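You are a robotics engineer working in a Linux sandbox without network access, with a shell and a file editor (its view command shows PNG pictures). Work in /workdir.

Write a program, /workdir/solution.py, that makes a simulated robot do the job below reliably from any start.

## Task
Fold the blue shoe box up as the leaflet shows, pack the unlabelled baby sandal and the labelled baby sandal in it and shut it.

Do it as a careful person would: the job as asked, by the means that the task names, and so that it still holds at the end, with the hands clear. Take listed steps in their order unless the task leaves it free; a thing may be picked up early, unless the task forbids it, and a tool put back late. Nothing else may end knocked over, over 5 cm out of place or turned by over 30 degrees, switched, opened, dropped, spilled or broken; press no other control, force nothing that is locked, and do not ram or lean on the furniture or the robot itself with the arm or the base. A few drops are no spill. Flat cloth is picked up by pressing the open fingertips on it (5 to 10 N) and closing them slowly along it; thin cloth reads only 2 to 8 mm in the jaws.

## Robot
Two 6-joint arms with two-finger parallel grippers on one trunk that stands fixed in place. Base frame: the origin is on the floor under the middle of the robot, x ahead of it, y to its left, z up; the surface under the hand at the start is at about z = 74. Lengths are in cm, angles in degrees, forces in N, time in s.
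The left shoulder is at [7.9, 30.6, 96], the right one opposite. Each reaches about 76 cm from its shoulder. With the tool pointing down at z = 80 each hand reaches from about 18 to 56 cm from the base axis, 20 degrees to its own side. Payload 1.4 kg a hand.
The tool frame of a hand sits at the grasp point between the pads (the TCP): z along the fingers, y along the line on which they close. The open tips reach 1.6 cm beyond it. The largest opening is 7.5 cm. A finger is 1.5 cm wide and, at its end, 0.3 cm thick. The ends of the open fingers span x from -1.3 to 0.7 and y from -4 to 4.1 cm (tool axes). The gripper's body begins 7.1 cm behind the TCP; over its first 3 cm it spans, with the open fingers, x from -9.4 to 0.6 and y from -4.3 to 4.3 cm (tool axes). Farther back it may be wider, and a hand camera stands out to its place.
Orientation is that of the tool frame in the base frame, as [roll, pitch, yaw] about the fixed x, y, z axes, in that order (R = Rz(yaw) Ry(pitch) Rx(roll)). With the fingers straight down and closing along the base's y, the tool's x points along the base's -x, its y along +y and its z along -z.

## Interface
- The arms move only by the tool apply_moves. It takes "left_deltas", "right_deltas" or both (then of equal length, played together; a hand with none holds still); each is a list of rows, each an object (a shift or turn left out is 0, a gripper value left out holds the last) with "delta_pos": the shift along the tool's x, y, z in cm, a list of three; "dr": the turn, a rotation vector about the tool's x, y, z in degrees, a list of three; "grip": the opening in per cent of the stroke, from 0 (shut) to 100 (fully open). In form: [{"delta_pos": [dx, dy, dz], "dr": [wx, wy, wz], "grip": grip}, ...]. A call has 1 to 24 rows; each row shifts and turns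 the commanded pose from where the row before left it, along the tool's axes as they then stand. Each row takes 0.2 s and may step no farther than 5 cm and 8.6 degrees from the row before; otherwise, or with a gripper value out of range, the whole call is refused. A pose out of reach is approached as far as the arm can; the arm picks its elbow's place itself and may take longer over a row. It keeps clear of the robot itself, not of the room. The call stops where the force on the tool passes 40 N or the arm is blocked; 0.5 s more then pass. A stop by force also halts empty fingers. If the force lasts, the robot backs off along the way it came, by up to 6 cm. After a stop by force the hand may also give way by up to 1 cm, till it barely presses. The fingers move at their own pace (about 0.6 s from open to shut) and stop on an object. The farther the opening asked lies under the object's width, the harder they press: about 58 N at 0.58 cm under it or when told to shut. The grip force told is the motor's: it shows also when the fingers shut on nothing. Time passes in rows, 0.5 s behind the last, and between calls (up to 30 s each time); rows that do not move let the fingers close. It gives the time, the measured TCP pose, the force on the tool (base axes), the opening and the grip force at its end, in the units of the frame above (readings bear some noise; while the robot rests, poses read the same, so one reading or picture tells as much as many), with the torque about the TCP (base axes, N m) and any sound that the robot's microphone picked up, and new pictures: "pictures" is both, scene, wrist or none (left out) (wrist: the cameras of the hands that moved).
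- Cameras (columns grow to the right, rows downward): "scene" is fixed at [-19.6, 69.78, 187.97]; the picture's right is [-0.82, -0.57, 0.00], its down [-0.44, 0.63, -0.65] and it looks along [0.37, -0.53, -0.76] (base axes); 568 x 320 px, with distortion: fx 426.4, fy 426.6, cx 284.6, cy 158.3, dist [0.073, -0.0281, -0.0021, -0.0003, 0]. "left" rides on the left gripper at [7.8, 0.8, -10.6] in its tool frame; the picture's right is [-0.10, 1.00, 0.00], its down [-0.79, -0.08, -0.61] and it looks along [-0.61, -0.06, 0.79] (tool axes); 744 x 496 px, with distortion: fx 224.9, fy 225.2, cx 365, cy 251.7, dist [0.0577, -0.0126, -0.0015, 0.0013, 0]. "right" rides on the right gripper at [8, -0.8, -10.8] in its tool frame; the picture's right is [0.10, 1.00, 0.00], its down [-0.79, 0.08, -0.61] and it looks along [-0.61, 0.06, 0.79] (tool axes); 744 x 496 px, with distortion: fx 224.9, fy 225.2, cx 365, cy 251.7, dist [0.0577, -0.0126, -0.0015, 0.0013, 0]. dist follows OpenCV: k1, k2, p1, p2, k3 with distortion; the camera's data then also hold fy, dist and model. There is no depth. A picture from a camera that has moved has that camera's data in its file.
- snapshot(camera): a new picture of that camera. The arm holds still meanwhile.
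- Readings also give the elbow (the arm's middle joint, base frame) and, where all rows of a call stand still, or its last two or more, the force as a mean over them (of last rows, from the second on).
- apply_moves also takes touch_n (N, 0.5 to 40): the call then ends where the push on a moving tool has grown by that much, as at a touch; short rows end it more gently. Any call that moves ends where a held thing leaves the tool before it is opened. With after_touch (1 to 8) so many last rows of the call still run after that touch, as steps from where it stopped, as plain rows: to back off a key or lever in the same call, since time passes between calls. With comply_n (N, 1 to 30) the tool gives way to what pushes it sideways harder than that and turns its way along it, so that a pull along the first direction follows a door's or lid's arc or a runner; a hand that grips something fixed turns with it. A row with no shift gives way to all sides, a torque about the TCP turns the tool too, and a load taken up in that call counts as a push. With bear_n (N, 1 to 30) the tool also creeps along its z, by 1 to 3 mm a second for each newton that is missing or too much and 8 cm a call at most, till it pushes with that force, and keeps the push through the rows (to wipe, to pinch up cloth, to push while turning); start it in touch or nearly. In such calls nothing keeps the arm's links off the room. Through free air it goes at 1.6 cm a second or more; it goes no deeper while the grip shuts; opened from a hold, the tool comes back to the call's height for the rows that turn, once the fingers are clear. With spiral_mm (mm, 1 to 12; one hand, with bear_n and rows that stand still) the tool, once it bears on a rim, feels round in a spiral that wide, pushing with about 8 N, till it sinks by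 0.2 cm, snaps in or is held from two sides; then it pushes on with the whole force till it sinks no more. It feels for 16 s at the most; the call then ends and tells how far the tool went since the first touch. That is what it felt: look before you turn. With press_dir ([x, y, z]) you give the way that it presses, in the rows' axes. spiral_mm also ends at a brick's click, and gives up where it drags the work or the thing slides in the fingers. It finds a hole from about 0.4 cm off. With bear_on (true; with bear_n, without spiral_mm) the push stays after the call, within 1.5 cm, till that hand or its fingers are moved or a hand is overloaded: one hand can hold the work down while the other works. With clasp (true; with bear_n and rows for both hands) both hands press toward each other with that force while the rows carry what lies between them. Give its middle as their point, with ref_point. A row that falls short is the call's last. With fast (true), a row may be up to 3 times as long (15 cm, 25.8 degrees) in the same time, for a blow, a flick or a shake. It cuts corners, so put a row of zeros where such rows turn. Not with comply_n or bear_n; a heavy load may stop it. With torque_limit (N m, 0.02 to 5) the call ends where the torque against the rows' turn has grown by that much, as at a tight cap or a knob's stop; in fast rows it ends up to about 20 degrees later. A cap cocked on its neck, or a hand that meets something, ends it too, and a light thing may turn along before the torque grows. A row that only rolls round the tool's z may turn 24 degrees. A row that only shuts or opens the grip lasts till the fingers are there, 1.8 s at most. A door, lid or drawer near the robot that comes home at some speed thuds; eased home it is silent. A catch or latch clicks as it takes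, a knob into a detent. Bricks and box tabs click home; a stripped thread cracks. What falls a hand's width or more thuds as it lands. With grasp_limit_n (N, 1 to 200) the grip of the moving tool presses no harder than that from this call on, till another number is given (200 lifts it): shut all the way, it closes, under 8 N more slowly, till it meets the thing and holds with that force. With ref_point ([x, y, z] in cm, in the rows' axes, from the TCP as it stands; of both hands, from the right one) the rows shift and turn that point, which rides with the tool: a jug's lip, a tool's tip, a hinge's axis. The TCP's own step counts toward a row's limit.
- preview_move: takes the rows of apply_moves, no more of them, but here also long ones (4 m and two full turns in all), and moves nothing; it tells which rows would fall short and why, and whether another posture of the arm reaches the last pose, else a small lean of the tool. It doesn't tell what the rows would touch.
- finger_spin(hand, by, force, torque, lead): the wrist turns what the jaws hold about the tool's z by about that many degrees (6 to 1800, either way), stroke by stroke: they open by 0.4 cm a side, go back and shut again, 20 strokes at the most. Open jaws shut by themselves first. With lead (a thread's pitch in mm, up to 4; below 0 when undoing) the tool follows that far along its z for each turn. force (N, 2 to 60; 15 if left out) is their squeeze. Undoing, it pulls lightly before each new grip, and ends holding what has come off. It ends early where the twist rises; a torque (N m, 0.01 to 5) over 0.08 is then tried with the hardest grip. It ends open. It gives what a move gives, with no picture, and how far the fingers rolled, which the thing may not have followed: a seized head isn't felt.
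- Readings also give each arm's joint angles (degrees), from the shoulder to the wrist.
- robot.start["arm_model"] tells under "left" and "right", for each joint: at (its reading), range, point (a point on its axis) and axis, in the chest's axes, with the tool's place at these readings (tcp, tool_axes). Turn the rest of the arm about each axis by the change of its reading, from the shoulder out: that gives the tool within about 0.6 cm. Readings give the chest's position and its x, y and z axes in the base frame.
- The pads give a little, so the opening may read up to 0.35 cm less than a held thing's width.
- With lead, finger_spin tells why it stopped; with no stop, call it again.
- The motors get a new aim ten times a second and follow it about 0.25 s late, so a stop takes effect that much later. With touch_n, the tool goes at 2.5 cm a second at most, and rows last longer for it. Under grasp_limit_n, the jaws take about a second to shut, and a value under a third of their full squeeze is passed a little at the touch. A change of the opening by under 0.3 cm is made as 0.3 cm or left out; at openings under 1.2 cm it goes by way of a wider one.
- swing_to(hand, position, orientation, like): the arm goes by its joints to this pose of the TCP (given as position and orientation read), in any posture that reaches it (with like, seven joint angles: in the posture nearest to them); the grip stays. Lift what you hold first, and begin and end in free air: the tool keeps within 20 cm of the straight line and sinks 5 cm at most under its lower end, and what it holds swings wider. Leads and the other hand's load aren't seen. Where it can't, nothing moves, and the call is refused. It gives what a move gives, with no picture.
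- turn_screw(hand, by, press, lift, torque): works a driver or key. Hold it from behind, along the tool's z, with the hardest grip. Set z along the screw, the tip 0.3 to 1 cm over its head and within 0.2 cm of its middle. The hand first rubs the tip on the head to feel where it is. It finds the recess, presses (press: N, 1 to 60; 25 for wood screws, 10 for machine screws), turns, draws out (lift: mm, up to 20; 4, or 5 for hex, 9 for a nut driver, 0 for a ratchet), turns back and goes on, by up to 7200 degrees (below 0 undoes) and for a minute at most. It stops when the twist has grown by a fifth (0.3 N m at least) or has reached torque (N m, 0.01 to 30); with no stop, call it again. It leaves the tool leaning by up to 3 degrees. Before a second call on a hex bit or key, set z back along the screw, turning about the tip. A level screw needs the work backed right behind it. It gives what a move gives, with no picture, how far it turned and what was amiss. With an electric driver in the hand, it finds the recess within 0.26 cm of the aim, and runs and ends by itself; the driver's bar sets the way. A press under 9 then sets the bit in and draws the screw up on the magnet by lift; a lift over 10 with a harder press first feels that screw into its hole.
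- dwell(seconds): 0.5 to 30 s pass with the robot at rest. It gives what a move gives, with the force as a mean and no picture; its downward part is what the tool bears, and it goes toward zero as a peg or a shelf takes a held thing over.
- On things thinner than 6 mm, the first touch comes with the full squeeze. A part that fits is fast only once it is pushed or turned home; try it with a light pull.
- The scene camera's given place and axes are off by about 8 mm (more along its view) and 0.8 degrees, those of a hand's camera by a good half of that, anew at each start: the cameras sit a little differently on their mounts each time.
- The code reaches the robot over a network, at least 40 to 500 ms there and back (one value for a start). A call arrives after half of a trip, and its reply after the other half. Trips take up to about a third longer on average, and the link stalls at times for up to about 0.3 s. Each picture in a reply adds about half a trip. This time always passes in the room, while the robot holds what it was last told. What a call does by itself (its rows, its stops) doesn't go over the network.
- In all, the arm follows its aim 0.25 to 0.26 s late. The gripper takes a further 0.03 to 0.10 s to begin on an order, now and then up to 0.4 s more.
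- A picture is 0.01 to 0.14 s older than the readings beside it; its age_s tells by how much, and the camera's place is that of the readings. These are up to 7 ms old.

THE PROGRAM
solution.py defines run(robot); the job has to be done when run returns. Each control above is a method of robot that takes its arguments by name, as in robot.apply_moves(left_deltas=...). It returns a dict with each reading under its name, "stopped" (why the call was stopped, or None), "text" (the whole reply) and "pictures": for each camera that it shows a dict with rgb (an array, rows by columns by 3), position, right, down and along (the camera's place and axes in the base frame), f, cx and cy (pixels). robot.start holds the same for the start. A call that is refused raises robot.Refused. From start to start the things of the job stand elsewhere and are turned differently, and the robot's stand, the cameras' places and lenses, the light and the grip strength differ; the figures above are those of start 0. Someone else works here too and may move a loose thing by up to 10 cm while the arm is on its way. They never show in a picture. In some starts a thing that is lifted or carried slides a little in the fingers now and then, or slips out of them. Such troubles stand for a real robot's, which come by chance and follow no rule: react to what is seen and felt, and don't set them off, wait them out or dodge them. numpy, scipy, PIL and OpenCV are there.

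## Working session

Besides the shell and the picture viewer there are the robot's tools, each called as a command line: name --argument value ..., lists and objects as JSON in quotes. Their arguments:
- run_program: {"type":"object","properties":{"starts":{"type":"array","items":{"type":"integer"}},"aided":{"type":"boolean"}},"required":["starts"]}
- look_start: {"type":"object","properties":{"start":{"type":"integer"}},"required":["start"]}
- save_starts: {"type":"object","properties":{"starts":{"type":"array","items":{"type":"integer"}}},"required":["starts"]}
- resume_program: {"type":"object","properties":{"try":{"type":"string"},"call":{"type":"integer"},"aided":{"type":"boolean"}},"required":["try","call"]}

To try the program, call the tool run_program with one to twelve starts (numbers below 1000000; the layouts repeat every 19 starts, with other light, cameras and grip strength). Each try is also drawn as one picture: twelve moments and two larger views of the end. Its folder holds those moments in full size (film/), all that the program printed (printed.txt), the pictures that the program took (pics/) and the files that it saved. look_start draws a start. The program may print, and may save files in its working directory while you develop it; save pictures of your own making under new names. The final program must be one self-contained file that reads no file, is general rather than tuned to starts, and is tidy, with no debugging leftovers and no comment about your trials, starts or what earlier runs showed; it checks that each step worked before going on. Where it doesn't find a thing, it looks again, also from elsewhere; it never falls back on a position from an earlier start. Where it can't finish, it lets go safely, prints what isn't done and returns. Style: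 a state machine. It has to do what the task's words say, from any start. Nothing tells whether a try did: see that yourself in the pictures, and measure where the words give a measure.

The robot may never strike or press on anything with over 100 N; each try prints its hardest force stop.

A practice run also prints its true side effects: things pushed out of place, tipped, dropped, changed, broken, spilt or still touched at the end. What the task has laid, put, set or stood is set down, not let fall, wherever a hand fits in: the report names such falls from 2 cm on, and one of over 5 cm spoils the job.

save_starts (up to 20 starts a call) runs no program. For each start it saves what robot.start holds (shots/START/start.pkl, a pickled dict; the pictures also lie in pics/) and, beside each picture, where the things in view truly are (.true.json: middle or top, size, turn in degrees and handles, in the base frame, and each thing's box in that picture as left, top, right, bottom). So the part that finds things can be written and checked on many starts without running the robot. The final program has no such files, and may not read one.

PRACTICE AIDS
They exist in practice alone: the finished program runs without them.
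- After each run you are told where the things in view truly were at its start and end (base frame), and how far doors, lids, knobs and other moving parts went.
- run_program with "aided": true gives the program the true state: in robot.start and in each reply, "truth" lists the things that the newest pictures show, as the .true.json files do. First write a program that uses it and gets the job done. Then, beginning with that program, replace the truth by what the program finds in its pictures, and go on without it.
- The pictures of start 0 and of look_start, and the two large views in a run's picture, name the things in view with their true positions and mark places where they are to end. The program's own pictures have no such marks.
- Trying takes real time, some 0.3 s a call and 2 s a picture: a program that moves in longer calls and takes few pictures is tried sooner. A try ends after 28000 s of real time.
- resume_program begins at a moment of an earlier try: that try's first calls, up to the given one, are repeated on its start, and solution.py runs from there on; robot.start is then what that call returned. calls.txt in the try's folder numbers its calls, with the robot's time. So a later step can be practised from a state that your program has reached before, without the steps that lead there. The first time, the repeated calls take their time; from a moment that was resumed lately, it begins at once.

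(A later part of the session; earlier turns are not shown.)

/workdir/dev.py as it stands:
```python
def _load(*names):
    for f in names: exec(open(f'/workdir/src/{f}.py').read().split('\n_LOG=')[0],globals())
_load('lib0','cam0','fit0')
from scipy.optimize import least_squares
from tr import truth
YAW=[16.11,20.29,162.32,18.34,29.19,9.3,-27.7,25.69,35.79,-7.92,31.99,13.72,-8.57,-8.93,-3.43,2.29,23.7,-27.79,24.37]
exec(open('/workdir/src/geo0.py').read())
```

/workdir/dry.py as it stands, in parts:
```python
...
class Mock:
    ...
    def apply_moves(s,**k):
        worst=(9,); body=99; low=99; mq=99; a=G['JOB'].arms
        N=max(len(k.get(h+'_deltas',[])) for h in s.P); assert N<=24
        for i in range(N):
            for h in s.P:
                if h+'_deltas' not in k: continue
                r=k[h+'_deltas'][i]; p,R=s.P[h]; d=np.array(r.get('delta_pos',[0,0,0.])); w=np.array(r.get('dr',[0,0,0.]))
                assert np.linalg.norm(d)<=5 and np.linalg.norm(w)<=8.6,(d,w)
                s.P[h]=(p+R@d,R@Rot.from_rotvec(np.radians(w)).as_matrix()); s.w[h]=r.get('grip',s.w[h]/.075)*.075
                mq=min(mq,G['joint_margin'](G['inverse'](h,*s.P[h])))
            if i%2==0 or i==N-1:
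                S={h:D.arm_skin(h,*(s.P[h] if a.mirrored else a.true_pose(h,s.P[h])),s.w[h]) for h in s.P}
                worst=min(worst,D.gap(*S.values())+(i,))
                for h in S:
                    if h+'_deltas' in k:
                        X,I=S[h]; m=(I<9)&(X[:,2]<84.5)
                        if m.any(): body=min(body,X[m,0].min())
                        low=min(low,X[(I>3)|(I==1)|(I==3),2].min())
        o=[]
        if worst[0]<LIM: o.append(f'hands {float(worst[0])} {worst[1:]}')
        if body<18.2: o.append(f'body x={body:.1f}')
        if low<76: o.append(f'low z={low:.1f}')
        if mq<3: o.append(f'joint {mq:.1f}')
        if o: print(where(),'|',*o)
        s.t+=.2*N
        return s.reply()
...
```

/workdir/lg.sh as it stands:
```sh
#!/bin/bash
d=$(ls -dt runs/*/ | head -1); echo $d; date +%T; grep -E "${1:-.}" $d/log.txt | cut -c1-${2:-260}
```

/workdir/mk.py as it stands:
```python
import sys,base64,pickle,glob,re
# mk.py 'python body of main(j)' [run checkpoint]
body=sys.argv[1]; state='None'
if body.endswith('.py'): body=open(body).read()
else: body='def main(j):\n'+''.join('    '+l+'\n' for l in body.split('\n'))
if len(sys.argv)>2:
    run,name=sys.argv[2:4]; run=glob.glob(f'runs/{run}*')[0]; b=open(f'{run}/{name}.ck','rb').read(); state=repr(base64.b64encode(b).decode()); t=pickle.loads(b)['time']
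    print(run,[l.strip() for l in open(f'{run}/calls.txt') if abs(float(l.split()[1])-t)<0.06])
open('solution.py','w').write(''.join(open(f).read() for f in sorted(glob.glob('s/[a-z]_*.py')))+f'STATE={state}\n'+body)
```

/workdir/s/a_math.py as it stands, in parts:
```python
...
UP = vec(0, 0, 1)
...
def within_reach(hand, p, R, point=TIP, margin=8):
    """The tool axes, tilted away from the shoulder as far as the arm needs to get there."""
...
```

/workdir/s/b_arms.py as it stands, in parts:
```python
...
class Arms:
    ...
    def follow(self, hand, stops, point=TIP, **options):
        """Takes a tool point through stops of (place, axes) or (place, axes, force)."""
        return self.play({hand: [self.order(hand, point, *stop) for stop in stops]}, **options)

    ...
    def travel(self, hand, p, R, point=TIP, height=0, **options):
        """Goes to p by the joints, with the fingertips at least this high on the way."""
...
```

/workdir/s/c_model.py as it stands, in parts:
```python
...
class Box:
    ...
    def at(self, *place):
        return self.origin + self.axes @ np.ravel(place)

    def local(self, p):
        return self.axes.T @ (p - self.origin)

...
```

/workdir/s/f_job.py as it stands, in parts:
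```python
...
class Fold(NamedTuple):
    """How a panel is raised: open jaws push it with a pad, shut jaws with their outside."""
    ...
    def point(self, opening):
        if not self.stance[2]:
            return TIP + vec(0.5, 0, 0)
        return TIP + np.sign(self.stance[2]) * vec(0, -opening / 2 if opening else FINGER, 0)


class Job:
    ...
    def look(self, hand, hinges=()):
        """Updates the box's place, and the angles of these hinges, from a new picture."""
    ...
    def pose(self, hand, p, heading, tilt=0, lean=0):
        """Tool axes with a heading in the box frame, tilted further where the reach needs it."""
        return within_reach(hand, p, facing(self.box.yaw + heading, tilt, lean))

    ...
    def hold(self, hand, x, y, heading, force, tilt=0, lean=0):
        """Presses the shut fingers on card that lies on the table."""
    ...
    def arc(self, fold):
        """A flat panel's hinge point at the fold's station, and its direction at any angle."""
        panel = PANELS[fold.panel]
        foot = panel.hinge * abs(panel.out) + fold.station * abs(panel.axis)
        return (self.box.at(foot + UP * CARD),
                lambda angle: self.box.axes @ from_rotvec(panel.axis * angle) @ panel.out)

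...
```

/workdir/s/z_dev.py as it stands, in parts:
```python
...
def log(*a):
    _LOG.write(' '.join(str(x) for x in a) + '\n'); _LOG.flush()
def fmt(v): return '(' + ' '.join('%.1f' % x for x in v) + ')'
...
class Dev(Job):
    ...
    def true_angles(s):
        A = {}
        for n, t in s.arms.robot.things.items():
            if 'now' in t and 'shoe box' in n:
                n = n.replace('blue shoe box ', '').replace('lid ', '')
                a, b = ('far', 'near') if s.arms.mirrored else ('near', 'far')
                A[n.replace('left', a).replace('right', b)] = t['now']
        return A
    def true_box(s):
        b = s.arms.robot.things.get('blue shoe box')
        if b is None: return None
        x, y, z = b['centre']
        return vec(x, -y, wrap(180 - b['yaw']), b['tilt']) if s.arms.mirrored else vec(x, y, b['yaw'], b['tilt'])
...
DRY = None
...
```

resume_program --try "024_start15" --call 25 --aided true

```text
start 15: the program ran to its end; ended at 174 s after 72 calls; force stops 1, the hardest at 40 N; side effects: none; picture: runs/025_start15/film.png
truly, at the start (base frame, cm): blue shoe box middle [36.0, -11.9, 74.1], turned 2.0 degrees; unlabelled baby sandal middle [31.0, 37.4, 76.6], turned -78.0 degrees; blue shoe box inside top [36.0, -11.7, 74.2], turned 2.0 degrees; labelled baby sandal middle [30.4, -47.1, 76.6], turned 114.0 degrees; folded child t-shirt middle [35.1, 60.8, 79.1], turned -90.0 degrees; blue shoe box lid flap middle [34.5, 23.9, 74.1], turned to 0.0 degrees (shut 90.0, open 0.0); folded child t-shirt middle [35.3, 61.5, 77.1], turned -89.0 degrees; folded child t-shirt middle [34.1, 60.9, 75.0], turned -91.0 degrees; tape dispenser middle [-7.0, -73.0, 99.6], turned -160.0 degrees; blue shoe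 box lid middle [35.0, 12.5, 74.1], turned to -0.0 degrees (shut 90.0, open 0.0); blue shoe box left lid wing middle [24.1, 12.4, 74.1], turned to -0.0 degrees (shut 90.0, open 0.0); blue shoe box inner wall middle [36.8, -31.4, 74.1], turned to -0.0 degrees (shut 90.0, open 0.0); blue shoe box left front ear middle [24.5, -24.1, 74.1], turned to -0.0 degrees (shut 90.0, open 0.0); blue shoe box wall top middle [36.6, -27.9, 74.1], turned to -0.0 degrees (shut 90.0, open 0.0); blue shoe box right lid wing middle [45.8, 13.3, 74.1], turned to 0.0 degrees (shut 90.0, open 0.0); blue shoe box front wall middle [36.5, -24.3, 74.1], turned to -0.0 degrees (shut 90.0, open 0.0)
truly, at the end (base frame, cm): blue shoe box middle [43.7, -11.4, 74.1], turned 8.0 degrees; unlabelled baby sandal middle [31.0, 37.4, 76.6], turned -78.0 degrees; blue shoe box inside top [43.7, -11.2, 74.2], turned 8.0 degrees; labelled baby sandal middle [30.4, -47.1, 76.6], turned 114.0 degrees; blue shoe box left side middle [31.9, -13.1, 74.1], turned to -0.0 degrees (shut 90.0, open 0.0); blue shoe box back wall middle [42.0, 0.9, 74.1], turned to -0.0 degrees (shut 90.0, open 0.0); blue shoe box right side middle [55.6, -9.7, 74.1], turned to 0.1 degrees (shut 90.0, open 0.0); blue shoe box left front ear middle [33.6, -24.7, 74.1], turned to 0.1 degrees (shut 90.0, open 0.0); blue shoe box right back ear middle [53.9, 1.9, 74.1], turned to 0.1 degrees (shut 90.0, open 0.0); blue shoe box left back ear middle [30.3, -1.5, 74.1], turned to 0.1 degrees (shut 90.0, open 0.0); blue shoe box front wall middle [45.5, -23.7, 74.1], turned to 0.0 degrees (shut 90.0, open 0.0); blue shoe box lid middle [40.3, 12.7, 74.1], turned to -0.0 degrees (shut 90.0, open 0.0); blue shoe box wall top middle [46.0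, -27.2, 74.1], turned to 0.1 degrees (shut 90.0, open 0.0); blue shoe box right lid wing middle [51.0, 14.7, 74.1], turned to 0.1 degrees (shut 90.0, open 0.0); blue shoe box left lid wing middle [29.5, 11.6, 74.1], turned to 0.1 degrees (shut 90.0, open 0.0); blue shoe box inner wall middle [46.5, -30.8, 74.1], turned to -0.0 degrees (shut 90.0, open 0.0)
truly, parts that move: blue shoe box lid flap turns from 90 (shut) to 0 (open) degrees: 0 at the start, 0 to 0.1 on the way, 0.1 at the end; blue shoe box lid turns from 90 (shut) to 0 (open) degrees: -0 at the start, -0.2 to -0 on the way, -0 at the end; blue shoe box left lid wing turns from 90 (shut) to 0 (open) degrees: -0 at the start, -0 to 0.1 on the way, 0.1 at the end; blue shoe box inner wall turns from 90 (shut) to 0 (open) degrees: -0 at the start, -0 to -0 on the way, -0 at the end; blue shoe box left front ear turns from 90 (shut) to 0 (open) degrees: -0 at the start, -0 to 0.1 on the way, 0.1 at the end; blue shoe box wall top turns from 90 (shut) to 0 (open) degrees: -0 at the start, -0 to 0.2 on the way, 0.1 at the end; blue shoe box right lid wing turns from 90 (shut) to 0 (open) degrees: 0 at the start, 0 to 0.1 on the way, 0.1 at the end; blue shoe box front wall turns from 90 (shut) to 0 (open) degrees: -0 at the start, -0 to 0.2 on the way, 0 at the end
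```

```bash
cd /workdir && sed -i 's/body<18.2/body<17.3/' dry.py; ./lg.sh '##|!!' 170 | head -40; grep look $(ls -dt runs/*/ | head -1)log.txt | head -3
```

```text
runs/025_start15/
00:38:41
## -6 3 (-16.2 0.2) (-15.1 0.2) (-14.9 0.2) (-10.5 2.4)  (38.0 -12.4 2.0 0.0)
## -6 3 (-16.2 0.2) (-15.2 0.2) (-14.9 0.2) (-14.7 1.2) NS=9 (38.3 -12.5 3.0 0.0)
## -6 6 (-16.2 0.2) (-15.2 0.2) (-15.0 0.2) (-10.9 1.8)  (38.5 -12.6 3.0 0.0)
## -6 6 (-16.3 0.2) (-15.1 0.2) (-15.0 0.2) (-11.3 1.5)  (38.8 -12.7 4.0 0.0)
## -11 3 (-16.2 0.1) (-15.1 0.1) (-14.9 0.2) (-10.3 2.7)  (39.0 -12.7 5.0 0.0)
## -11 3 (-16.5 0.1) (-15.2 0.1) (-15.0 0.2) (-11.1 1.9)  (39.2 -12.8 6.0 0.0)
## -11 6 (-16.3 0.1) (-15.2 0.1) (-15.0 0.1) (-10.2 2.7)  (39.4 -12.8 7.0 0.0)
## -11 6 (-16.6 0.1) (-15.1 0.1) (-15.0 0.1) (-10.1 2.6)  (39.6 -12.9 7.0 0.0)
## -2 6 (-16.1 0.2) (-15.6 0.2) (-14.9 0.2) (-14.8 1.0) NS=7 (39.7 -12.9 8.0 0.0)
!! STOP 166.8 stopped in row 6 (right hand): the force on the tool passed its limit at 40 N (the readings are from after the stop); the commanded pose is now the measured
## -2 6 (-16.1 0.2) (-15.8 0.2) (-13.6 0.1) (-9.1 2.0)  (43.7 -11.4 8.0 0.0)
look 3 r 62.4 (116, 0.4) off (0.3 -0.7 -1.4) box (38.2 -12.3 1.6) err (0.3 0.1 0.6)  | dA 
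look 4 r 73.6 (105, 0.38) off (0.2 -0.9 -1.7) box (38.5 -12.6 1.7) err (0.5 -0.2 -0.3)  | dA 
look 5 r 84.9 (99, 0.41) off (0.3 -0.8 -1.5) box (38.7 -12.6 2.5) err (0.4 -0.1 -0.5)  | dA 
```

```bash
cd /workdir && cat > m2.py <<'E'
def main(j):
    a=j.arms; box=j.box
    j.hold('left',-4,3,-50,16,28,-5)
    for stance,w in (((0,9,0),0),((0,20,0),0),((-90,0,-8),0),((-90,0,-12),4)):
      for N in (4,7,11):
        f=Fold('far side','right',-4,6.7,stance,w); pt=f.point(w)
        hinge,way=j.arc(f); out=way(0); R=j.pose('right',hinge+8*out,*f.stance)
        p=hinge+out*6+5*UP; a.travel('right',p,within_reach('right',p,R,pt),pt,rest=2,grip=w); j.look('right'); hinge,way=j.arc(f); edge=hinge+out*6.7; o=[]
        a.follow('right',[(edge+.9*out+2*UP,R),(edge+.9*out,R),(edge+.9*out,R,-6*UP)],pt,rest=2)
        if not DRY: z=a.at('right',pt)[2]-edge[2]; edge=edge+z*UP; hinge=hinge+z*UP
        down=3
        a.follow('right',[(edge+.9*out,R,-down*UP),(edge+.4*out,R,-down*UP-1.5*out),(edge,R,-down*UP-3*out),(edge,R,-down*UP-(N+3)/2*out),(edge,R,-down*UP-N*out)],pt,rest=1)
        p0=a.at('right',pt); o.append('%.2f %.2f|'%(box.local(p0)[0],p0[2]-edge[2]))
        for x in (0,2,4,7,10,14):
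            a.follow('right',[(hinge+way(x)*6.7,R,-N*out)],pt); p=a.at('right',pt); A=j.true_angles()['far side']
            o.append('%.2f/%.2f/%.2f'%((p-p0)@out,p[2]-edge[2],6.7*np.sin(np.radians(A))))
            if (p-p0)@out<-1.2: break
        log('##',stance,N,*o,fmt(j.true_box()[:3]))
        a.follow('right',[(hinge+way(12)*6.7,R,-2*out),(hinge+way(12)*7,R),(hinge+way(12)*7.5+2*UP,R)],pt)
E
python3 mk.py m2.py 024 placed && python3 dry.py 15 2 | sort | uniq -c
```

```text
runs/024_start15 ['25 54.0 s apply_moves']
      1  | hands 0.7 ('plate', 'cam', 2)
     12  | hands 1.6 ('f2up', 'cam', 0)
      3  | hands 1.6 ('f2up', 'cam', 2)
      9  | hands 1.7 ('f2up', 'cam', 0)
      1 dry ok 123 calls 137 s
```

```bash
cd /workdir && sed -i "s/j.hold('left',-4,3,-50,16,28,-5)/j.hold('left',-5,4,-50,16,30,-12)/; s/'right',-4,6.7/'right',-5,6.7/" m2.py && python3 mk.py m2.py 024 placed && python3 dry.py 15 2 | sort | uniq -c
```

```text
runs/024_start15 ['25 54.0 s apply_moves']
      1 dry ok 123 calls 137 s
```

resume_program --try "024_start15" --call 25 --aided true

```text
start 15: the program ran to its end; ended at 183 s after 96 calls; force stops 1, the hardest at 40 N; side effects: none; picture: runs/026_start15/film.png
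truly, at the start (base frame, cm): blue shoe box middle [36.0, -11.9, 74.1], turned 2.0 degrees; unlabelled baby sandal middle [31.0, 37.4, 76.6], turned -78.0 degrees; blue shoe box inside top [36.0, -11.7, 74.2], turned 2.0 degrees; labelled baby sandal middle [30.4, -47.1, 76.6], turned 114.0 degrees; folded child t-shirt middle [35.1, 60.8, 79.1], turned -90.0 degrees; blue shoe box lid flap middle [34.5, 23.9, 74.1], turned to 0.0 degrees (shut 90.0, open 0.0); folded child t-shirt middle [35.3, 61.5, 77.1], turned -89.0 degrees; folded child t-shirt middle [34.1, 60.9, 75.0], turned -91.0 degrees; tape dispenser middle [-7.0, -73.0, 99.6], turned -160.0 degrees; blue shoe box lid middle [35.0, 12.5, 74.1], turned to -0.0 degrees (shut 90.0, open 0.0); blue shoe box left lid wing middle [24.1, 12.4, 74.1], turned to -0.0 degrees (shut 90.0, open 0.0); blue shoe box inner wall middle [36.8, -31.4, 74.1], turned to -0.0 degrees (shut 90.0, open 0.0); blue shoe box left front ear middle [24.5, -24.1, 74.1], turned to -0.0 degrees (shut 90.0, open 0.0); blue shoe box wall top middle [36.6, -27.9, 74.1], turned to -0.0 degrees (shut 90.0, open 0.0); blue shoe box right lid wing middle [45.8, 13.3, 74.1], turned to 0.0 degrees (shut 90.0, open 0.0); blue shoe box front wall middle [36.5, -24.3, 74.1], turned to -0.0 degrees (shut 90.0, open 0.0)
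truly, at the end (base frame, cm): blue shoe box middle [28.4, -11.0, 74.1], turned -20.0 degrees; unlabelled baby sandal middle [31.0, 37.4, 76.6], turned -78.0 degrees; blue shoe box inside top [28.5, -10.9, 74.2], turned -20.0 degrees; labelled baby sandal middle [30.4, -47.1, 76.6], turned 114.0 degrees; blue shoe box back wall middle [32.7, 0.6, 74.1], turned to 0.0 degrees (shut 90.0, open 0.0); blue shoe box right side middle [39.6, -15.2, 74.1], turned to 0.0 degrees (shut 90.0, open 0.0); blue shoe box right back ear middle [43.7, -4.2, 74.1], turned to 0.3 degrees (shut 90.0, open 0.0); blue shoe box right front ear middle [35.5, -26.1, 74.1], turned to 0.1 degrees (shut 90.0, open 0.0); blue shoe box left side middle [17.2, -6.8, 74.1], turned to 0.1 degrees (shut 90.0, open 0.0); blue shoe box left back ear middle [21.3, 4.1, 74.1], turned to 0.2 degrees (shut 90.0, open 0.0); blue shoe box front wall middle [24.1, -22.6, 74.1], turned to -0.0 degrees (shut 90.0, open 0.0); blue shoe box lid middle [36.9, 11.8, 74.1], turned to -0.0 degrees (shut 90.0, open 0.0); blue shoe box wall top middle [22.8, -26.0, 74.1], turned to 0.1 degrees (shut 90.0, open 0.0); blue shoe box left front ear middle [13.1, -17.8, 74.1], turned to 0.1 degrees (shut 90.0, open 0.0); blue shoe box right lid wing middle [47.2, 8.4, 74.1], turned to 0.1 degrees (shut 90.0, open 0.0); leaflet middle [70.5, -8.8, 87.3], turned -92.0 degrees
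truly, parts that move: blue shoe box lid flap turns from 90 (shut) to 0 (open) degrees: 0 at the start, 0 to 0.1 on the way, 0.1 at the end; blue shoe box lid turns from 90 (shut) to 0 (open) degrees: -0 at the start, -0.1 to -0 on the way, -0 at the end; blue shoe box left lid wing turns from 90 (shut) to 0 (open) degrees: -0 at the start, -0 to 0.1 on the way, 0.1 at the end; blue shoe box inner wall turns from 90 (shut) to 0 (open) degrees: -0 at the start, -0 to -0 on the way, -0 at the end; blue shoe box left front ear turns from 90 (shut) to 0 (open) degrees: -0 at the start, -0 to 0.2 on the way, 0.1 at the end; blue shoe box wall top turns from 90 (shut) to 0 (open) degrees: -0 at the start, -0 to 0.2 on the way, 0.1 at the end; blue shoe box right lid wing turns from 90 (shut) to 0 (open) degrees: 0 at the start, 0 to 0.1 on the way, 0.1 at the end; blue shoe box front wall turns from 90 (shut) to 0 (open) degrees: -0 at the start, -0 to 0.1 on the way, -0 at the end
```

```bash
cd /workdir && ./lg.sh '##|!!' 190 | head -40
```

```text
runs/026_start15/
00:44:07
## (0, 9, 0) 4 15.12 0.01| 0.08/0.10/0.00 0.03/0.07/0.01 0.03/0.08/0.01 0.02/0.34/0.23 0.02/0.59/0.46 -0.07/0.91/0.82 (38.0 -12.6 1.0)
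## (0, 9, 0) 7 14.98 0.01| 0.02/0.05/0.01 -0.00/0.06/0.01 -0.08/0.11/0.02 -0.25/0.22/0.14 -0.35/0.53/0.46 -0.56/0.96/0.86 (37.6 -12.8 0.0)
## (0, 9, 0) 11 14.85 0.01| -1.16/0.08/0.00 -1.55/0.13/0.04 (36.5 -13.3 -5.0)
## (0, 20, 0) 4 15.36 -0.04| 0.05/0.01/0.12 0.04/0.01/0.13 0.04/0.14/0.18 -0.03/0.47/0.56 -0.10/0.71/0.79 -0.30/1.06/1.11 (36.4 -13.4 -6.0)
## (0, 20, 0) 7 15.03 -0.06| -0.07/-0.03/0.00 -0.12/0.00/0.00 -0.33/0.09/0.02 -0.37/0.17/0.16 -0.48/0.54/0.54 -0.61/0.92/0.90 (36.0 -13.6 -8.0)
!! STOP 127.8 stopped in row 6 (right hand): the arm was blocked (hand on something outside); the commanded pose is now the measured one []
## (0, 20, 0) 11 16.61 0.28| -6.37/0.08/-0.01 (31.8 -12.3 -15.0)
## (-90, 0, -8) 4 13.66 0.07| -2.19/0.27/-0.00 (31.1 -12.1 -16.0)
## (-90, 0, -8) 7 12.43 0.14| -3.49/0.49/-0.00 (31.0 -12.0 -16.0)
## (-90, 0, -8) 11 8.03 0.40| -2.88/1.05/-0.00 (28.4 -11.0 -20.0)
## (-90, 0, -12) 4 13.11 0.08| -0.61/0.17/0.00 -2.21/0.29/0.00 (28.4 -11.0 -20.0)
## (-90, 0, -12) 7 12.51 0.11| -3.80/0.32/0.00 (28.4 -11.0 -20.0)
!! STOP 180.2 stopped in row 6 (right hand): the force on the tool passed its limit at 40 N (the readings are from after the stop); the commanded pose is now the measured one []
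## (-90, 0, -12) 11 11.15 0.25| -4.67/0.60/0.00 (28.4 -11.0 -20.0)
```

```bash
cd /workdir && cat > m2.py <<'E'
def main(j):
    a=j.arms; box=j.box
    j.hold('left',3,5,-70,18,22,-12)
    for name,L,st,stance,w,N in [('near side',6.7,0,(90,0,l),7.5,N) for l,N in ((-6,3),(-6,4.5),(-3,3),(-3,4.5),(-12,3),(-12,4.5))]+[('inner wall',6.5,0,s,w,N) for s,w,N in (((0,0,8),0,3),((0,0,8),0,4.5),((0,0,1),0,3),((0,0,1),0,4.5),((0,0,14),0,4),((-90,12,0),0,4))]:
        f=Fold(name,'right',st,L,stance,w); pt=f.point(w)
        hinge,way=j.arc(f); out=way(0); R=j.pose('right',hinge+8*out,*f.stance)
        p=hinge+out*6+8*UP; a.travel('right',p,within_reach('right',p,R,pt),pt,rest=2,grip=w); j.look('right'); hinge,way=j.arc(f); edge=hinge+out*L; o=[]
        a.follow('right',[(edge+.9*out+2*UP,R),(edge+.9*out,R),(edge+.9*out,R,-6*UP)],pt,rest=2)
        if not DRY: z=a.at('right',pt)[2]-edge[2]; edge=edge+z*UP; hinge=hinge+z*UP
        down=3
        a.follow('right',[(edge+.9*out,R,-down*UP),(edge+.4*out,R,-down*UP-1.5*out),(edge,R,-down*UP-3*out),(edge,R,-down*UP-4.5*out),(edge,R,-down*UP-4.5*out),(edge,R,-down*UP-N*out)],pt,rest=1)
        p0=a.at('right',pt); o.append('%.2f %.2f|'%((p0-edge)@out,p0[2]-edge[2]))
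        for x in (0,4,7,10,14):
            a.follow('right',[(hinge+way(x)*L,R,-N*out)],pt); p=a.at('right',pt); T=j.true_angles(); A=T[name]+(T['wall top']+2*T['front wall'] if 'wall' in name else 0)
            o.append('%.2f/%.2f/%.2f'%((p-p0)@out,p[2]-edge[2],L*np.sin(np.radians(A))))
            if (p-p0)@out<-1.2: break
        log('##',stance,N,*o,fmt(j.true_box()[:3]))
        a.follow('right',[(hinge+way(12)*L,R,-2*out),(hinge+way(12)*(L+.3),R),(hinge+way(12)*(L+.8)+2*UP,R)],pt)
E
python3 mk.py m2.py 024 placed && python3 dry.py 15 2 | sort | uniq -c
```

```text
runs/024_start15 ['25 54.0 s apply_moves']
      1  | hands 0.7 ('plate', 'plate', 4)
      1 dry ok 111 calls 136 s
```

resume_program --try "024_start15" --call 25 --aided true

```text
start 15: the program ran to its end; ended at 207 s after 115 calls; force stops 1, the hardest at 40 N; side effects: none; picture: runs/027_start15/film.png
truly, at the start (base frame, cm): blue shoe box middle [36.0, -11.9, 74.1], turned 2.0 degrees; unlabelled baby sandal middle [31.0, 37.4, 76.6], turned -78.0 degrees; blue shoe box inside top [36.0, -11.7, 74.2], turned 2.0 degrees; labelled baby sandal middle [30.4, -47.1, 76.6], turned 114.0 degrees; folded child t-shirt middle [35.1, 60.8, 79.1], turned -90.0 degrees; blue shoe box lid flap middle [34.5, 23.9, 74.1], turned to 0.0 degrees (shut 90.0, open 0.0); folded child t-shirt middle [35.3, 61.5, 77.1], turned -89.0 degrees; folded child t-shirt middle [34.1, 60.9, 75.0], turned -91.0 degrees; tape dispenser middle [-7.0, -73.0, 99.6], turned -160.0 degrees; blue shoe box lid middle [35.0, 12.5, 74.1], turned to -0.0 degrees (shut 90.0, open 0.0); blue shoe box left lid wing middle [24.1, 12.4, 74.1], turned to -0.0 degrees (shut 90.0, open 0.0);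 blue shoe box inner wall middle [36.8, -31.4, 74.1], turned to -0.0 degrees (shut 90.0, open 0.0); blue shoe box left front ear middle [24.5, -24.1, 74.1], turned to -0.0 degrees (shut 90.0, open 0.0); blue shoe box wall top middle [36.6, -27.9, 74.1], turned to -0.0 degrees (shut 90.0, open 0.0); blue shoe box right lid wing middle [45.8, 13.3, 74.1], turned to 0.0 degrees (shut 90.0, open 0.0); blue shoe box front wall middle [36.5, -24.3, 74.1], turned to -0.0 degrees (shut 90.0, open 0.0)
truly, at the end (base frame, cm): blue shoe box middle [37.8, -10.4, 74.1], turned 1.0 degrees; unlabelled baby sandal middle [31.0, 37.4, 76.6], turned -78.0 degrees; blue shoe box inside top [37.8, -10.3, 74.2], turned 1.0 degrees; labelled baby sandal middle [30.4, -47.1, 76.6], turned 114.0 degrees; blue shoe box inner wall middle [38.2, -30.0, 74.2], turned to 0.4 degrees (shut 90.0, open 0.0); blue shoe box right side middle [49.8, -10.2, 74.1], turned to 0.1 degrees (shut 90.0, open 0.0); blue shoe box back wall middle [37.6, 2.0, 74.1], turned to -0.0 degrees (shut 90.0, open 0.0); blue shoe box wall top middle [38.1, -26.5, 74.1], turned to 0.3 degrees (shut 90.0, open 0.0); blue shoe box right back ear middle [49.5, 1.5, 74.1], turned to 0.1 degrees (shut 90.0, open 0.0); blue shoe box front wall middle [38.0, -22.9, 74.1], turned to 0.0 degrees (shut 90.0, open 0.0); blue shoe box left side middle [25.8, -10.7, 74.2], turned to 1.0 degrees (shut 90.0, open 0.0); blue shoe box right front ear middle [49.9, -21.9, 74.1], turned to 0.1 degrees (shut 90.0, open 0.0); blue shoe box left back ear middle [25.7, 1.1, 74.2], turned to 0.1 degrees (shut 90.0, open 0.0); blue shoe box left front ear middle [26.1, -22.4, 74.2], turned to 0.0 degrees (shut 90.0, open 0.0); blue shoe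 box lid middle [37.4, 13.9, 74.1], turned to -0.0 degrees (shut 90.0, open 0.0); blue shoe box right lid wing middle [48.2, 14.5, 74.1], turned to 0.1 degrees (shut 90.0, open 0.0)
truly, parts that move: blue shoe box lid flap turns from 90 (shut) to 0 (open) degrees: 0 at the start, 0 to 0.1 on the way, 0.1 at the end; blue shoe box lid turns from 90 (shut) to 0 (open) degrees: -0 at the start, -0.2 to -0 on the way, -0 at the end; blue shoe box left lid wing turns from 90 (shut) to 0 (open) degrees: -0 at the start, -0 to 0.1 on the way, 0.1 at the end; blue shoe box inner wall turns from 90 (shut) to 0 (open) degrees: -0 at the start, -0 to 2.5 on the way, 0.4 at the end; blue shoe box left front ear turns from 90 (shut) to 0 (open) degrees: -0 at the start, -0 to 0.1 on the way, 0 at the end; blue shoe box wall top turns from 90 (shut) to 0 (open) degrees: -0 at the start, -0 to 2.6 on the way, 0.3 at the end; blue shoe box right lid wing turns from 90 (shut) to 0 (open) degrees: 0 at the start, 0 to 0.1 on the way, 0.1 at the end; blue shoe box front wall turns from 90 (shut) to 0 (open) degrees: -0 at the start, -0 to 3.8 on the way, 0 at the end
```

```bash
cd /workdir && ./lg.sh '##|!!' 190 | head -40
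```

```text
runs/027_start15/
00:49:30
## (90, 0, -6) 3 -0.28 0.00| -0.00/0.06/0.00 -0.38/0.40/0.00 -1.17/0.84/0.00 -1.45/1.14/0.00 (37.9 -12.4 1.0)
## (90, 0, -6) 4.5 -0.21 -0.01| 0.00/0.09/0.07 -0.01/0.26/0.23 -1.52/0.90/0.12 (37.9 -12.4 1.0)
## (90, 0, -3) 3 -0.27 -0.02| 0.00/0.03/0.15 -0.00/0.25/0.34 -0.02/0.51/0.61 -0.07/0.79/0.89 -0.46/1.29/0.00 (37.9 -12.4 1.0)
## (90, 0, -3) 4.5 -0.27 -0.01| -0.02/0.14/0.14 -0.05/0.25/0.23 -0.04/0.56/0.51 -1.95/1.30/0.08 (37.9 -12.4 1.0)
## (90, 0, -12) 3 -0.24 0.02| -0.03/0.03/0.05 -0.51/0.53/0.04 -1.16/0.88/0.04 -1.46/1.20/0.04 (37.9 -12.4 1.0)
## (90, 0, -12) 4.5 -0.10 0.03| -0.01/0.06/0.04 -0.05/0.17/0.14 -1.66/1.06/0.13 (37.9 -12.4 1.0)
!! STOP 130.2 None ['row 4 (row 4: the arm would meet the other arm; short by 0.7 cm and 3.0 degrees)']
## (0, 0, 8) 3 -0.39 0.04| -0.02/0.05/0.01 -0.03/0.18/0.06 -0.02/0.49/0.36 -0.33/0.79/0.22 -0.95/1.30/0.22 (37.9 -12.4 1.0)
## (0, 0, 8) 4.5 -0.17 0.07| 0.00/0.12/0.19 -0.04/0.18/0.26 -0.05/0.54/0.59 -0.03/0.89/0.90 -0.14/1.31/1.33 (37.9 -12.4 1.0)
## (0, 0, 1) 3 -0.12 0.04| -0.00/0.08/0.24 -0.02/0.14/0.26 -0.03/0.37/0.51 -0.07/0.74/0.85 -0.15/1.23/1.30 (37.9 -12.4 1.0)
## (0, 0, 1) 4.5 -0.08 0.03| -0.07/0.09/0.22 -0.08/0.14/0.24 -0.11/0.40/0.51 -0.14/0.76/0.84 -0.21/1.24/1.27 (37.9 -12.4 1.0)
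## (0, 0, 14) 4 -0.27 0.07| -0.05/0.13/0.19 -0.05/0.25/0.28 -0.08/0.55/0.58 -0.08/0.90/0.90 -0.14/1.38/1.38 (37.9 -12.4 1.0)
!! STOP 198.0 stopped in row 5 (right hand): the force on the tool passed its limit at 40 N (the readings are from after the stop); the commanded pose is now the measured one []
## (-90, 12, 0) 4 -0.66 -0.04| -0.88/-0.00/0.10 -0.99/0.04/0.08 -1.05/0.41/0.08 -1.05/0.64/0.08 -1.16/1.10/0.08 (37.8 -10.4 1.0)
```

```bash
cd /workdir; ls; wc -l s/*.py; cat s/a_math.py s/b_arms.py
```

```text
cal.pkl
dev.py
dry.py
h2.py
hopt.py
kin_fit.py
lg.sh
m1.py
m2.py
mk.py
mont.py
pics
runs
s
shots
solution.py
src
start0
t.py
t2.py
t3.py
t4.py
t5.py
t6.py
tr.py
v
  155 s/a_math.py
  151 s/b_arms.py
  145 s/c_model.py
  193 s/d_fit.py
  249 s/f_job.py
   93 s/z_dev.py
  986 total
"""Folds the blue shoe box up, packs the two baby sandals in it and shuts it.

Lengths are in cm, angles in degrees, forces in N. The box frame lies in the middle of
the base, with y toward the lid and x toward the side that is farther from the robot.
"""
from typing import NamedTuple

import cv2
import numpy as np
from scipy.optimize import least_squares
from scipy.spatial.transform import Rotation


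class Trouble(Exception):
    """A step did not work."""


# ---------------------------------------------------------------- vectors and turns

def vec(*parts):
    return np.array(parts, float)


def unit(v):
    return np.asarray(v, float) / np.linalg.norm(v)


def cos_sin(angle):
    return np.cos(np.radians(angle)), np.sin(np.radians(angle))


def rot_x(angle):
    c, s = cos_sin(angle)
    return np.array([[1, 0, 0], [0, c, -s], [0, s, c]])


def rot_y(angle):
    c, s = cos_sin(angle)
    return np.array([[c, 0, s], [0, 1, 0], [-s, 0, c]])


def rot_z(angle):
    c, s = cos_sin(angle)
    return np.array([[c, -s, 0], [s, c, 0], [0, 0, 1]])


def from_rotvec(turn):
    return cv2.Rodrigues(np.radians(turn))[0]


def to_rotvec(R):
    return np.degrees(Rotation.from_matrix(R).as_rotvec())


def bearing(v):
    return np.degrees(np.arctan2(v[1], v[0]))


def wrap(angle, period=360):
    return (angle + period / 2) % period - period / 2


def sweep(first, last, step):
    """Evenly spaced values from first to last, at most one step apart."""
    return np.linspace(first, last, int(abs(last - first) / step) + 2)


UP = vec(0, 0, 1)
DOWN = np.diag([-1.0, 1.0, -1.0])


def facing(heading, tilt=0, lean=0):
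    """Tool pointing down with its body toward the heading and its camera opposite.

    A tilt takes the fingertips toward the heading, a lean to the left of it.
    """
    return rot_z(heading) @ rot_y(-tilt) @ rot_x(lean) @ DOWN


# ---------------------------------------------------------------- arm kinematics

SIDE = {'left': 1, 'right': -1}
OTHER = {'left': 'right', 'right': 'left'}
UPPER_ARM, FOREARM, WRIST_LINK = 26.4, vec(24.5, 0, 6), 7.4
FOREARM_RISE = np.degrees(np.arctan2(FOREARM[2], FOREARM[0]))
WRIST_TO_TCP = vec(4.4, 0, 16.63)
JOINT_MIN = vec(-148, -88, FOREARM_RISE + 12, -88, -88, -118)
JOINT_MAX = vec(148, 118, 175, 88, 88, 118)
JOINT_STIFFNESS = vec(80, 80, 80, 10, 10, 10)  # N m per radian
TIP = vec(0, 0, 1.6)


def shoulder(hand):
    return vec(6, 30 * SIDE[hand], 96)


def forward(hand, q):
    """TCP position and tool axes at the joint angles q."""
    R = rot_z(q[0])
    p = shoulder(hand) + 2 * R[:, 0]
    R = R @ rot_y(q[1])
    p = p + UPPER_ARM * R[:, 2]
    R = R @ rot_y(q[2] - 90)
    p = p + R @ FOREARM
    R = R @ rot_y(q[3] - 90)
    p = p - WRIST_LINK * R[:, 2]
    R = R @ rot_x(q[4]) @ rot_z(q[5]) @ DOWN
    return p + R @ WRIST_TO_TCP, R


def inverse(hand, p, R):
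    """Joint angles for a TCP pose; a pose out of reach gives a straight elbow."""
    wrist = p - R @ WRIST_TO_TCP - shoulder(hand)
    swing = bearing(wrist)
    M = rot_z(-swing) @ R @ DOWN
    pitch = bearing((M[2, 2], M[0, 2]))
    c, s = cos_sin(pitch)
    out, up = np.hypot(*wrist[:2]) - 2 + WRIST_LINK * s, wrist[2] + WRIST_LINK * c
    fore = np.linalg.norm(FOREARM)
    cosine = (out ** 2 + up ** 2 - UPPER_ARM ** 2 - fore ** 2) / (2 * UPPER_ARM * fore)
    bend = np.degrees(np.arccos(np.clip(cosine, -1, 1)))
    c, s = cos_sin(bend)
    lift = bearing((up, out)) - bearing((UPPER_ARM + fore * c, fore * s))
    elbow = bend + FOREARM_RISE
    return vec(swing, lift, elbow, pitch + 180 - lift - elbow,
               np.degrees(np.arcsin(np.clip(-M[1, 2], -1, 1))), bearing((M[1, 1], M[1, 0])))


def joint_margin(q):
    return min((q - JOINT_MIN).min(), (JOINT_MAX - q).min())


def joint_give(hand, q, point, force):
    """How far the soft joints yield when this tool point exerts the force."""
    def place(angles):
        p, R = forward(hand, angles)
        return (p + R @ point) / 100
    jacobian = np.array([place(q + 1e-3 * e) - place(q) for e in np.eye(6)]) / np.radians(1e-3)
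    return np.degrees(jacobian @ force / JOINT_STIFFNESS)


def within_reach(hand, p, R, point=TIP, margin=8):
    """The tool axes, tilted away from the shoulder as far as the arm needs to get there."""
    axis = unit(np.cross(p - shoulder(hand), UP))
    for tilt in range(0, 50, 2):
        tilted = from_rotvec(axis * tilt) @ R
        if inverse(hand, p - tilted @ point, tilted)[2] > JOINT_MIN[2] + margin:
            break
    return tilted


def outward(hand, p):
    """The heading that needs no roll of the wrist at p."""
    return bearing(p - shoulder(hand))


# ---------------------------------------------------------------- moving the arms

FLIP = np.diag([1.0, -1.0, 1.0])


def read_pose(reply, hand):
    turn = Rotation.from_euler('xyz', reply[hand + '_orientation'], degrees=True)
    return vec(*reply[hand + '_position']), turn.as_matrix()


def euler(R):
    return Rotation.from_matrix(R).as_euler('xyz', degrees=True).tolist()


def blend(a, b, part):
    """The pose that lies this part of the way from a to b."""
    return a[0] + (b[0] - a[0]) * part, a[1] @ from_rotvec(to_rotvec(a[1].T @ b[1]) * part)


def rows_between(a, b, step=4.8, turn=8.4):
    return int(max(np.linalg.norm(b[0] - a[0]) / step,
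                   np.linalg.norm(to_rotvec(a[1].T @ b[1])) / turn)) + 1


class Arms:
    """Moves the hands in true poses, which differ from the readings by joint offsets.

    With `mirrored` set, left and right change places in all that goes in or out.
    """

    def __init__(self, robot):
        self.robot, self.mirrored = robot, False
        self.offset = {hand: np.zeros(6) for hand in SIDE}
        self.shift = {hand: np.zeros(3) for hand in SIDE}
        self.take(robot.start)
        self.sent = dict(self.read)

    def real(self, hand):
        return OTHER[hand] if self.mirrored else hand

    def reflect(self, pose):
        return (FLIP @ pose[0], FLIP @ pose[1] @ FLIP) if self.mirrored else pose

    def take(self, reply):
        self.reply = reply
        self.read = {h: self.reflect(read_pose(reply, self.real(h))) for h in SIDE}
        self.width = {h: reply[self.real(h) + '_width'] for h in SIDE}

    def joints(self, hand):
        return inverse(hand, *self.read[hand])

    def true_pose(self, hand, pose):
        p, R = forward(hand, inverse(hand, *pose) + self.offset[hand])
        return p + self.shift[hand], R

    def at(self, hand, point=TIP):
        p, R = self.true_pose(hand, self.read[hand])
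        return p + R @ point

    def axes(self, hand):
        return self.true_pose(hand, self.read[hand])[1]

    def order(self, hand, point, p, R, force=None):
        """The pose to ask for so that the tool point rests at p and exerts the force."""
        q = inverse(hand, p - R @ point - self.shift[hand], R)
        if force is not None:
            q = q + joint_give(hand, q, point, force)
        q = q - self.offset[hand]
        if joint_margin(q) < 0:
            raise Trouble('the %s hand cannot reach %s' % (self.real(hand), p.round()))
        return forward(hand, q)

    def swing(self, hand, p, R):
        pose = self.order(hand, TIP, p, R)
        p, R = self.reflect(pose)
        self.take(self.robot.swing_to(hand=self.real(hand), position=p.tolist(),
                                      orientation=euler(R)))
        self.sent[hand] = pose

    def play(self, paths, grip=None, rest=0, **options):
        """Sends the hands through equally long lists of poses; grip is an opening in cm."""
        poses = {hand: [self.sent[hand]] for hand in paths}
        for goals in zip(*paths.values()):
            legs = {hand: (poses[hand][-1], goal) for hand, goal in zip(paths, goals)}
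            count = max(rows_between(*leg) for leg in legs.values())
            for hand, leg in legs.items():
                poses[hand] += [blend(*leg, (i + 1) / count) for i in range(count)]
        rows = {}
        for hand, chain in poses.items():
            chain = [self.reflect(pose) for pose in chain + chain[-1:] * rest]
            steps = [{'delta_pos': (a[1].T @ (b[0] - a[0])).tolist(),
                      'dr': to_rotvec(a[1].T @ b[1]).tolist()} for a, b in zip(chain, chain[1:])]
            if grip is not None:
                steps[0]['grip'] = min(grip / 7.5, 1) * 100
            rows[self.real(hand) + '_deltas'] = steps
        for i in range(0, len(steps), 24):
            self.take(self.robot.apply_moves(**{k: v[i:i + 24] for k, v in rows.items()},
                                             **options))
            if self.reply['stopped'] or any('reach' in key for key in self.reply):
                self.sent.update({hand: self.read[hand] for hand in paths})
                return False
        self.sent.update({hand: chain[-1] for hand, chain in poses.items()})
        return True

    def follow(self, hand, stops, point=TIP, **options):
        """Takes a tool point through stops of (place, axes) or (place, axes, force)."""
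        return self.play({hand: [self.order(hand, point, *stop) for stop in stops]}, **options)

    def line(self, hand, p, R, point=TIP, force=None, step=3.0, **options):
        start, goal = self.sent[hand], self.order(hand, point, p, R, force)
        count = rows_between(start, goal, step, 7)
        return self.play({hand: [blend(start, goal, (i + 1) / count) for i in range(count)]},
                         **options)

    def travel(self, hand, p, R, point=TIP, height=0, **options):
        """Goes to p by the joints, with the fingertips at least this high on the way."""
        start, goal = self.sent[hand], self.order(hand, point, p, R)
        marks = [inverse(hand, *start)]
        for pose in (start, goal):
            tip = pose[0] + pose[1] @ TIP
            if tip[2] < height:
                tip[2] = height
                lifted = within_reach(hand, tip, pose[1], margin=2)
                marks.append(inverse(hand, tip - lifted @ TIP, lifted))
        marks.append(inverse(hand, *goal))
        path = []
        for a, b in zip(marks, marks[1:]):
            count = max(rows_between(forward(hand, a), forward(hand, b), 4.3, 7.5),
                        int(abs(b - a).max() / 8) + 1)
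            path += [forward(hand, a + (b - a) * (i + 1) / count) for i in range(count)]
        return self.play({hand: path}, **options)

    def jaws(self, hand, opening, **options):
        return self.play({hand: [self.sent[hand]]}, grip=opening, rest=2, **options)

    def wait(self, seconds):
        self.take(self.robot.dwell(seconds=seconds))

    def picture(self, name):
        """A new picture of a hand's camera or of the scene, with its camera."""
        real = self.real(name) if name in SIDE else name
        shot = self.robot.snapshot(camera=real)['pictures'][real]
        return self.seen(shot)

    def seen(self, shot):
        camera = Camera.of(shot)
        if self.mirrored:
            return np.ascontiguousarray(shot['rgb'][:, ::-1]), camera.mirrored()
        return shot['rgb'], camera
```

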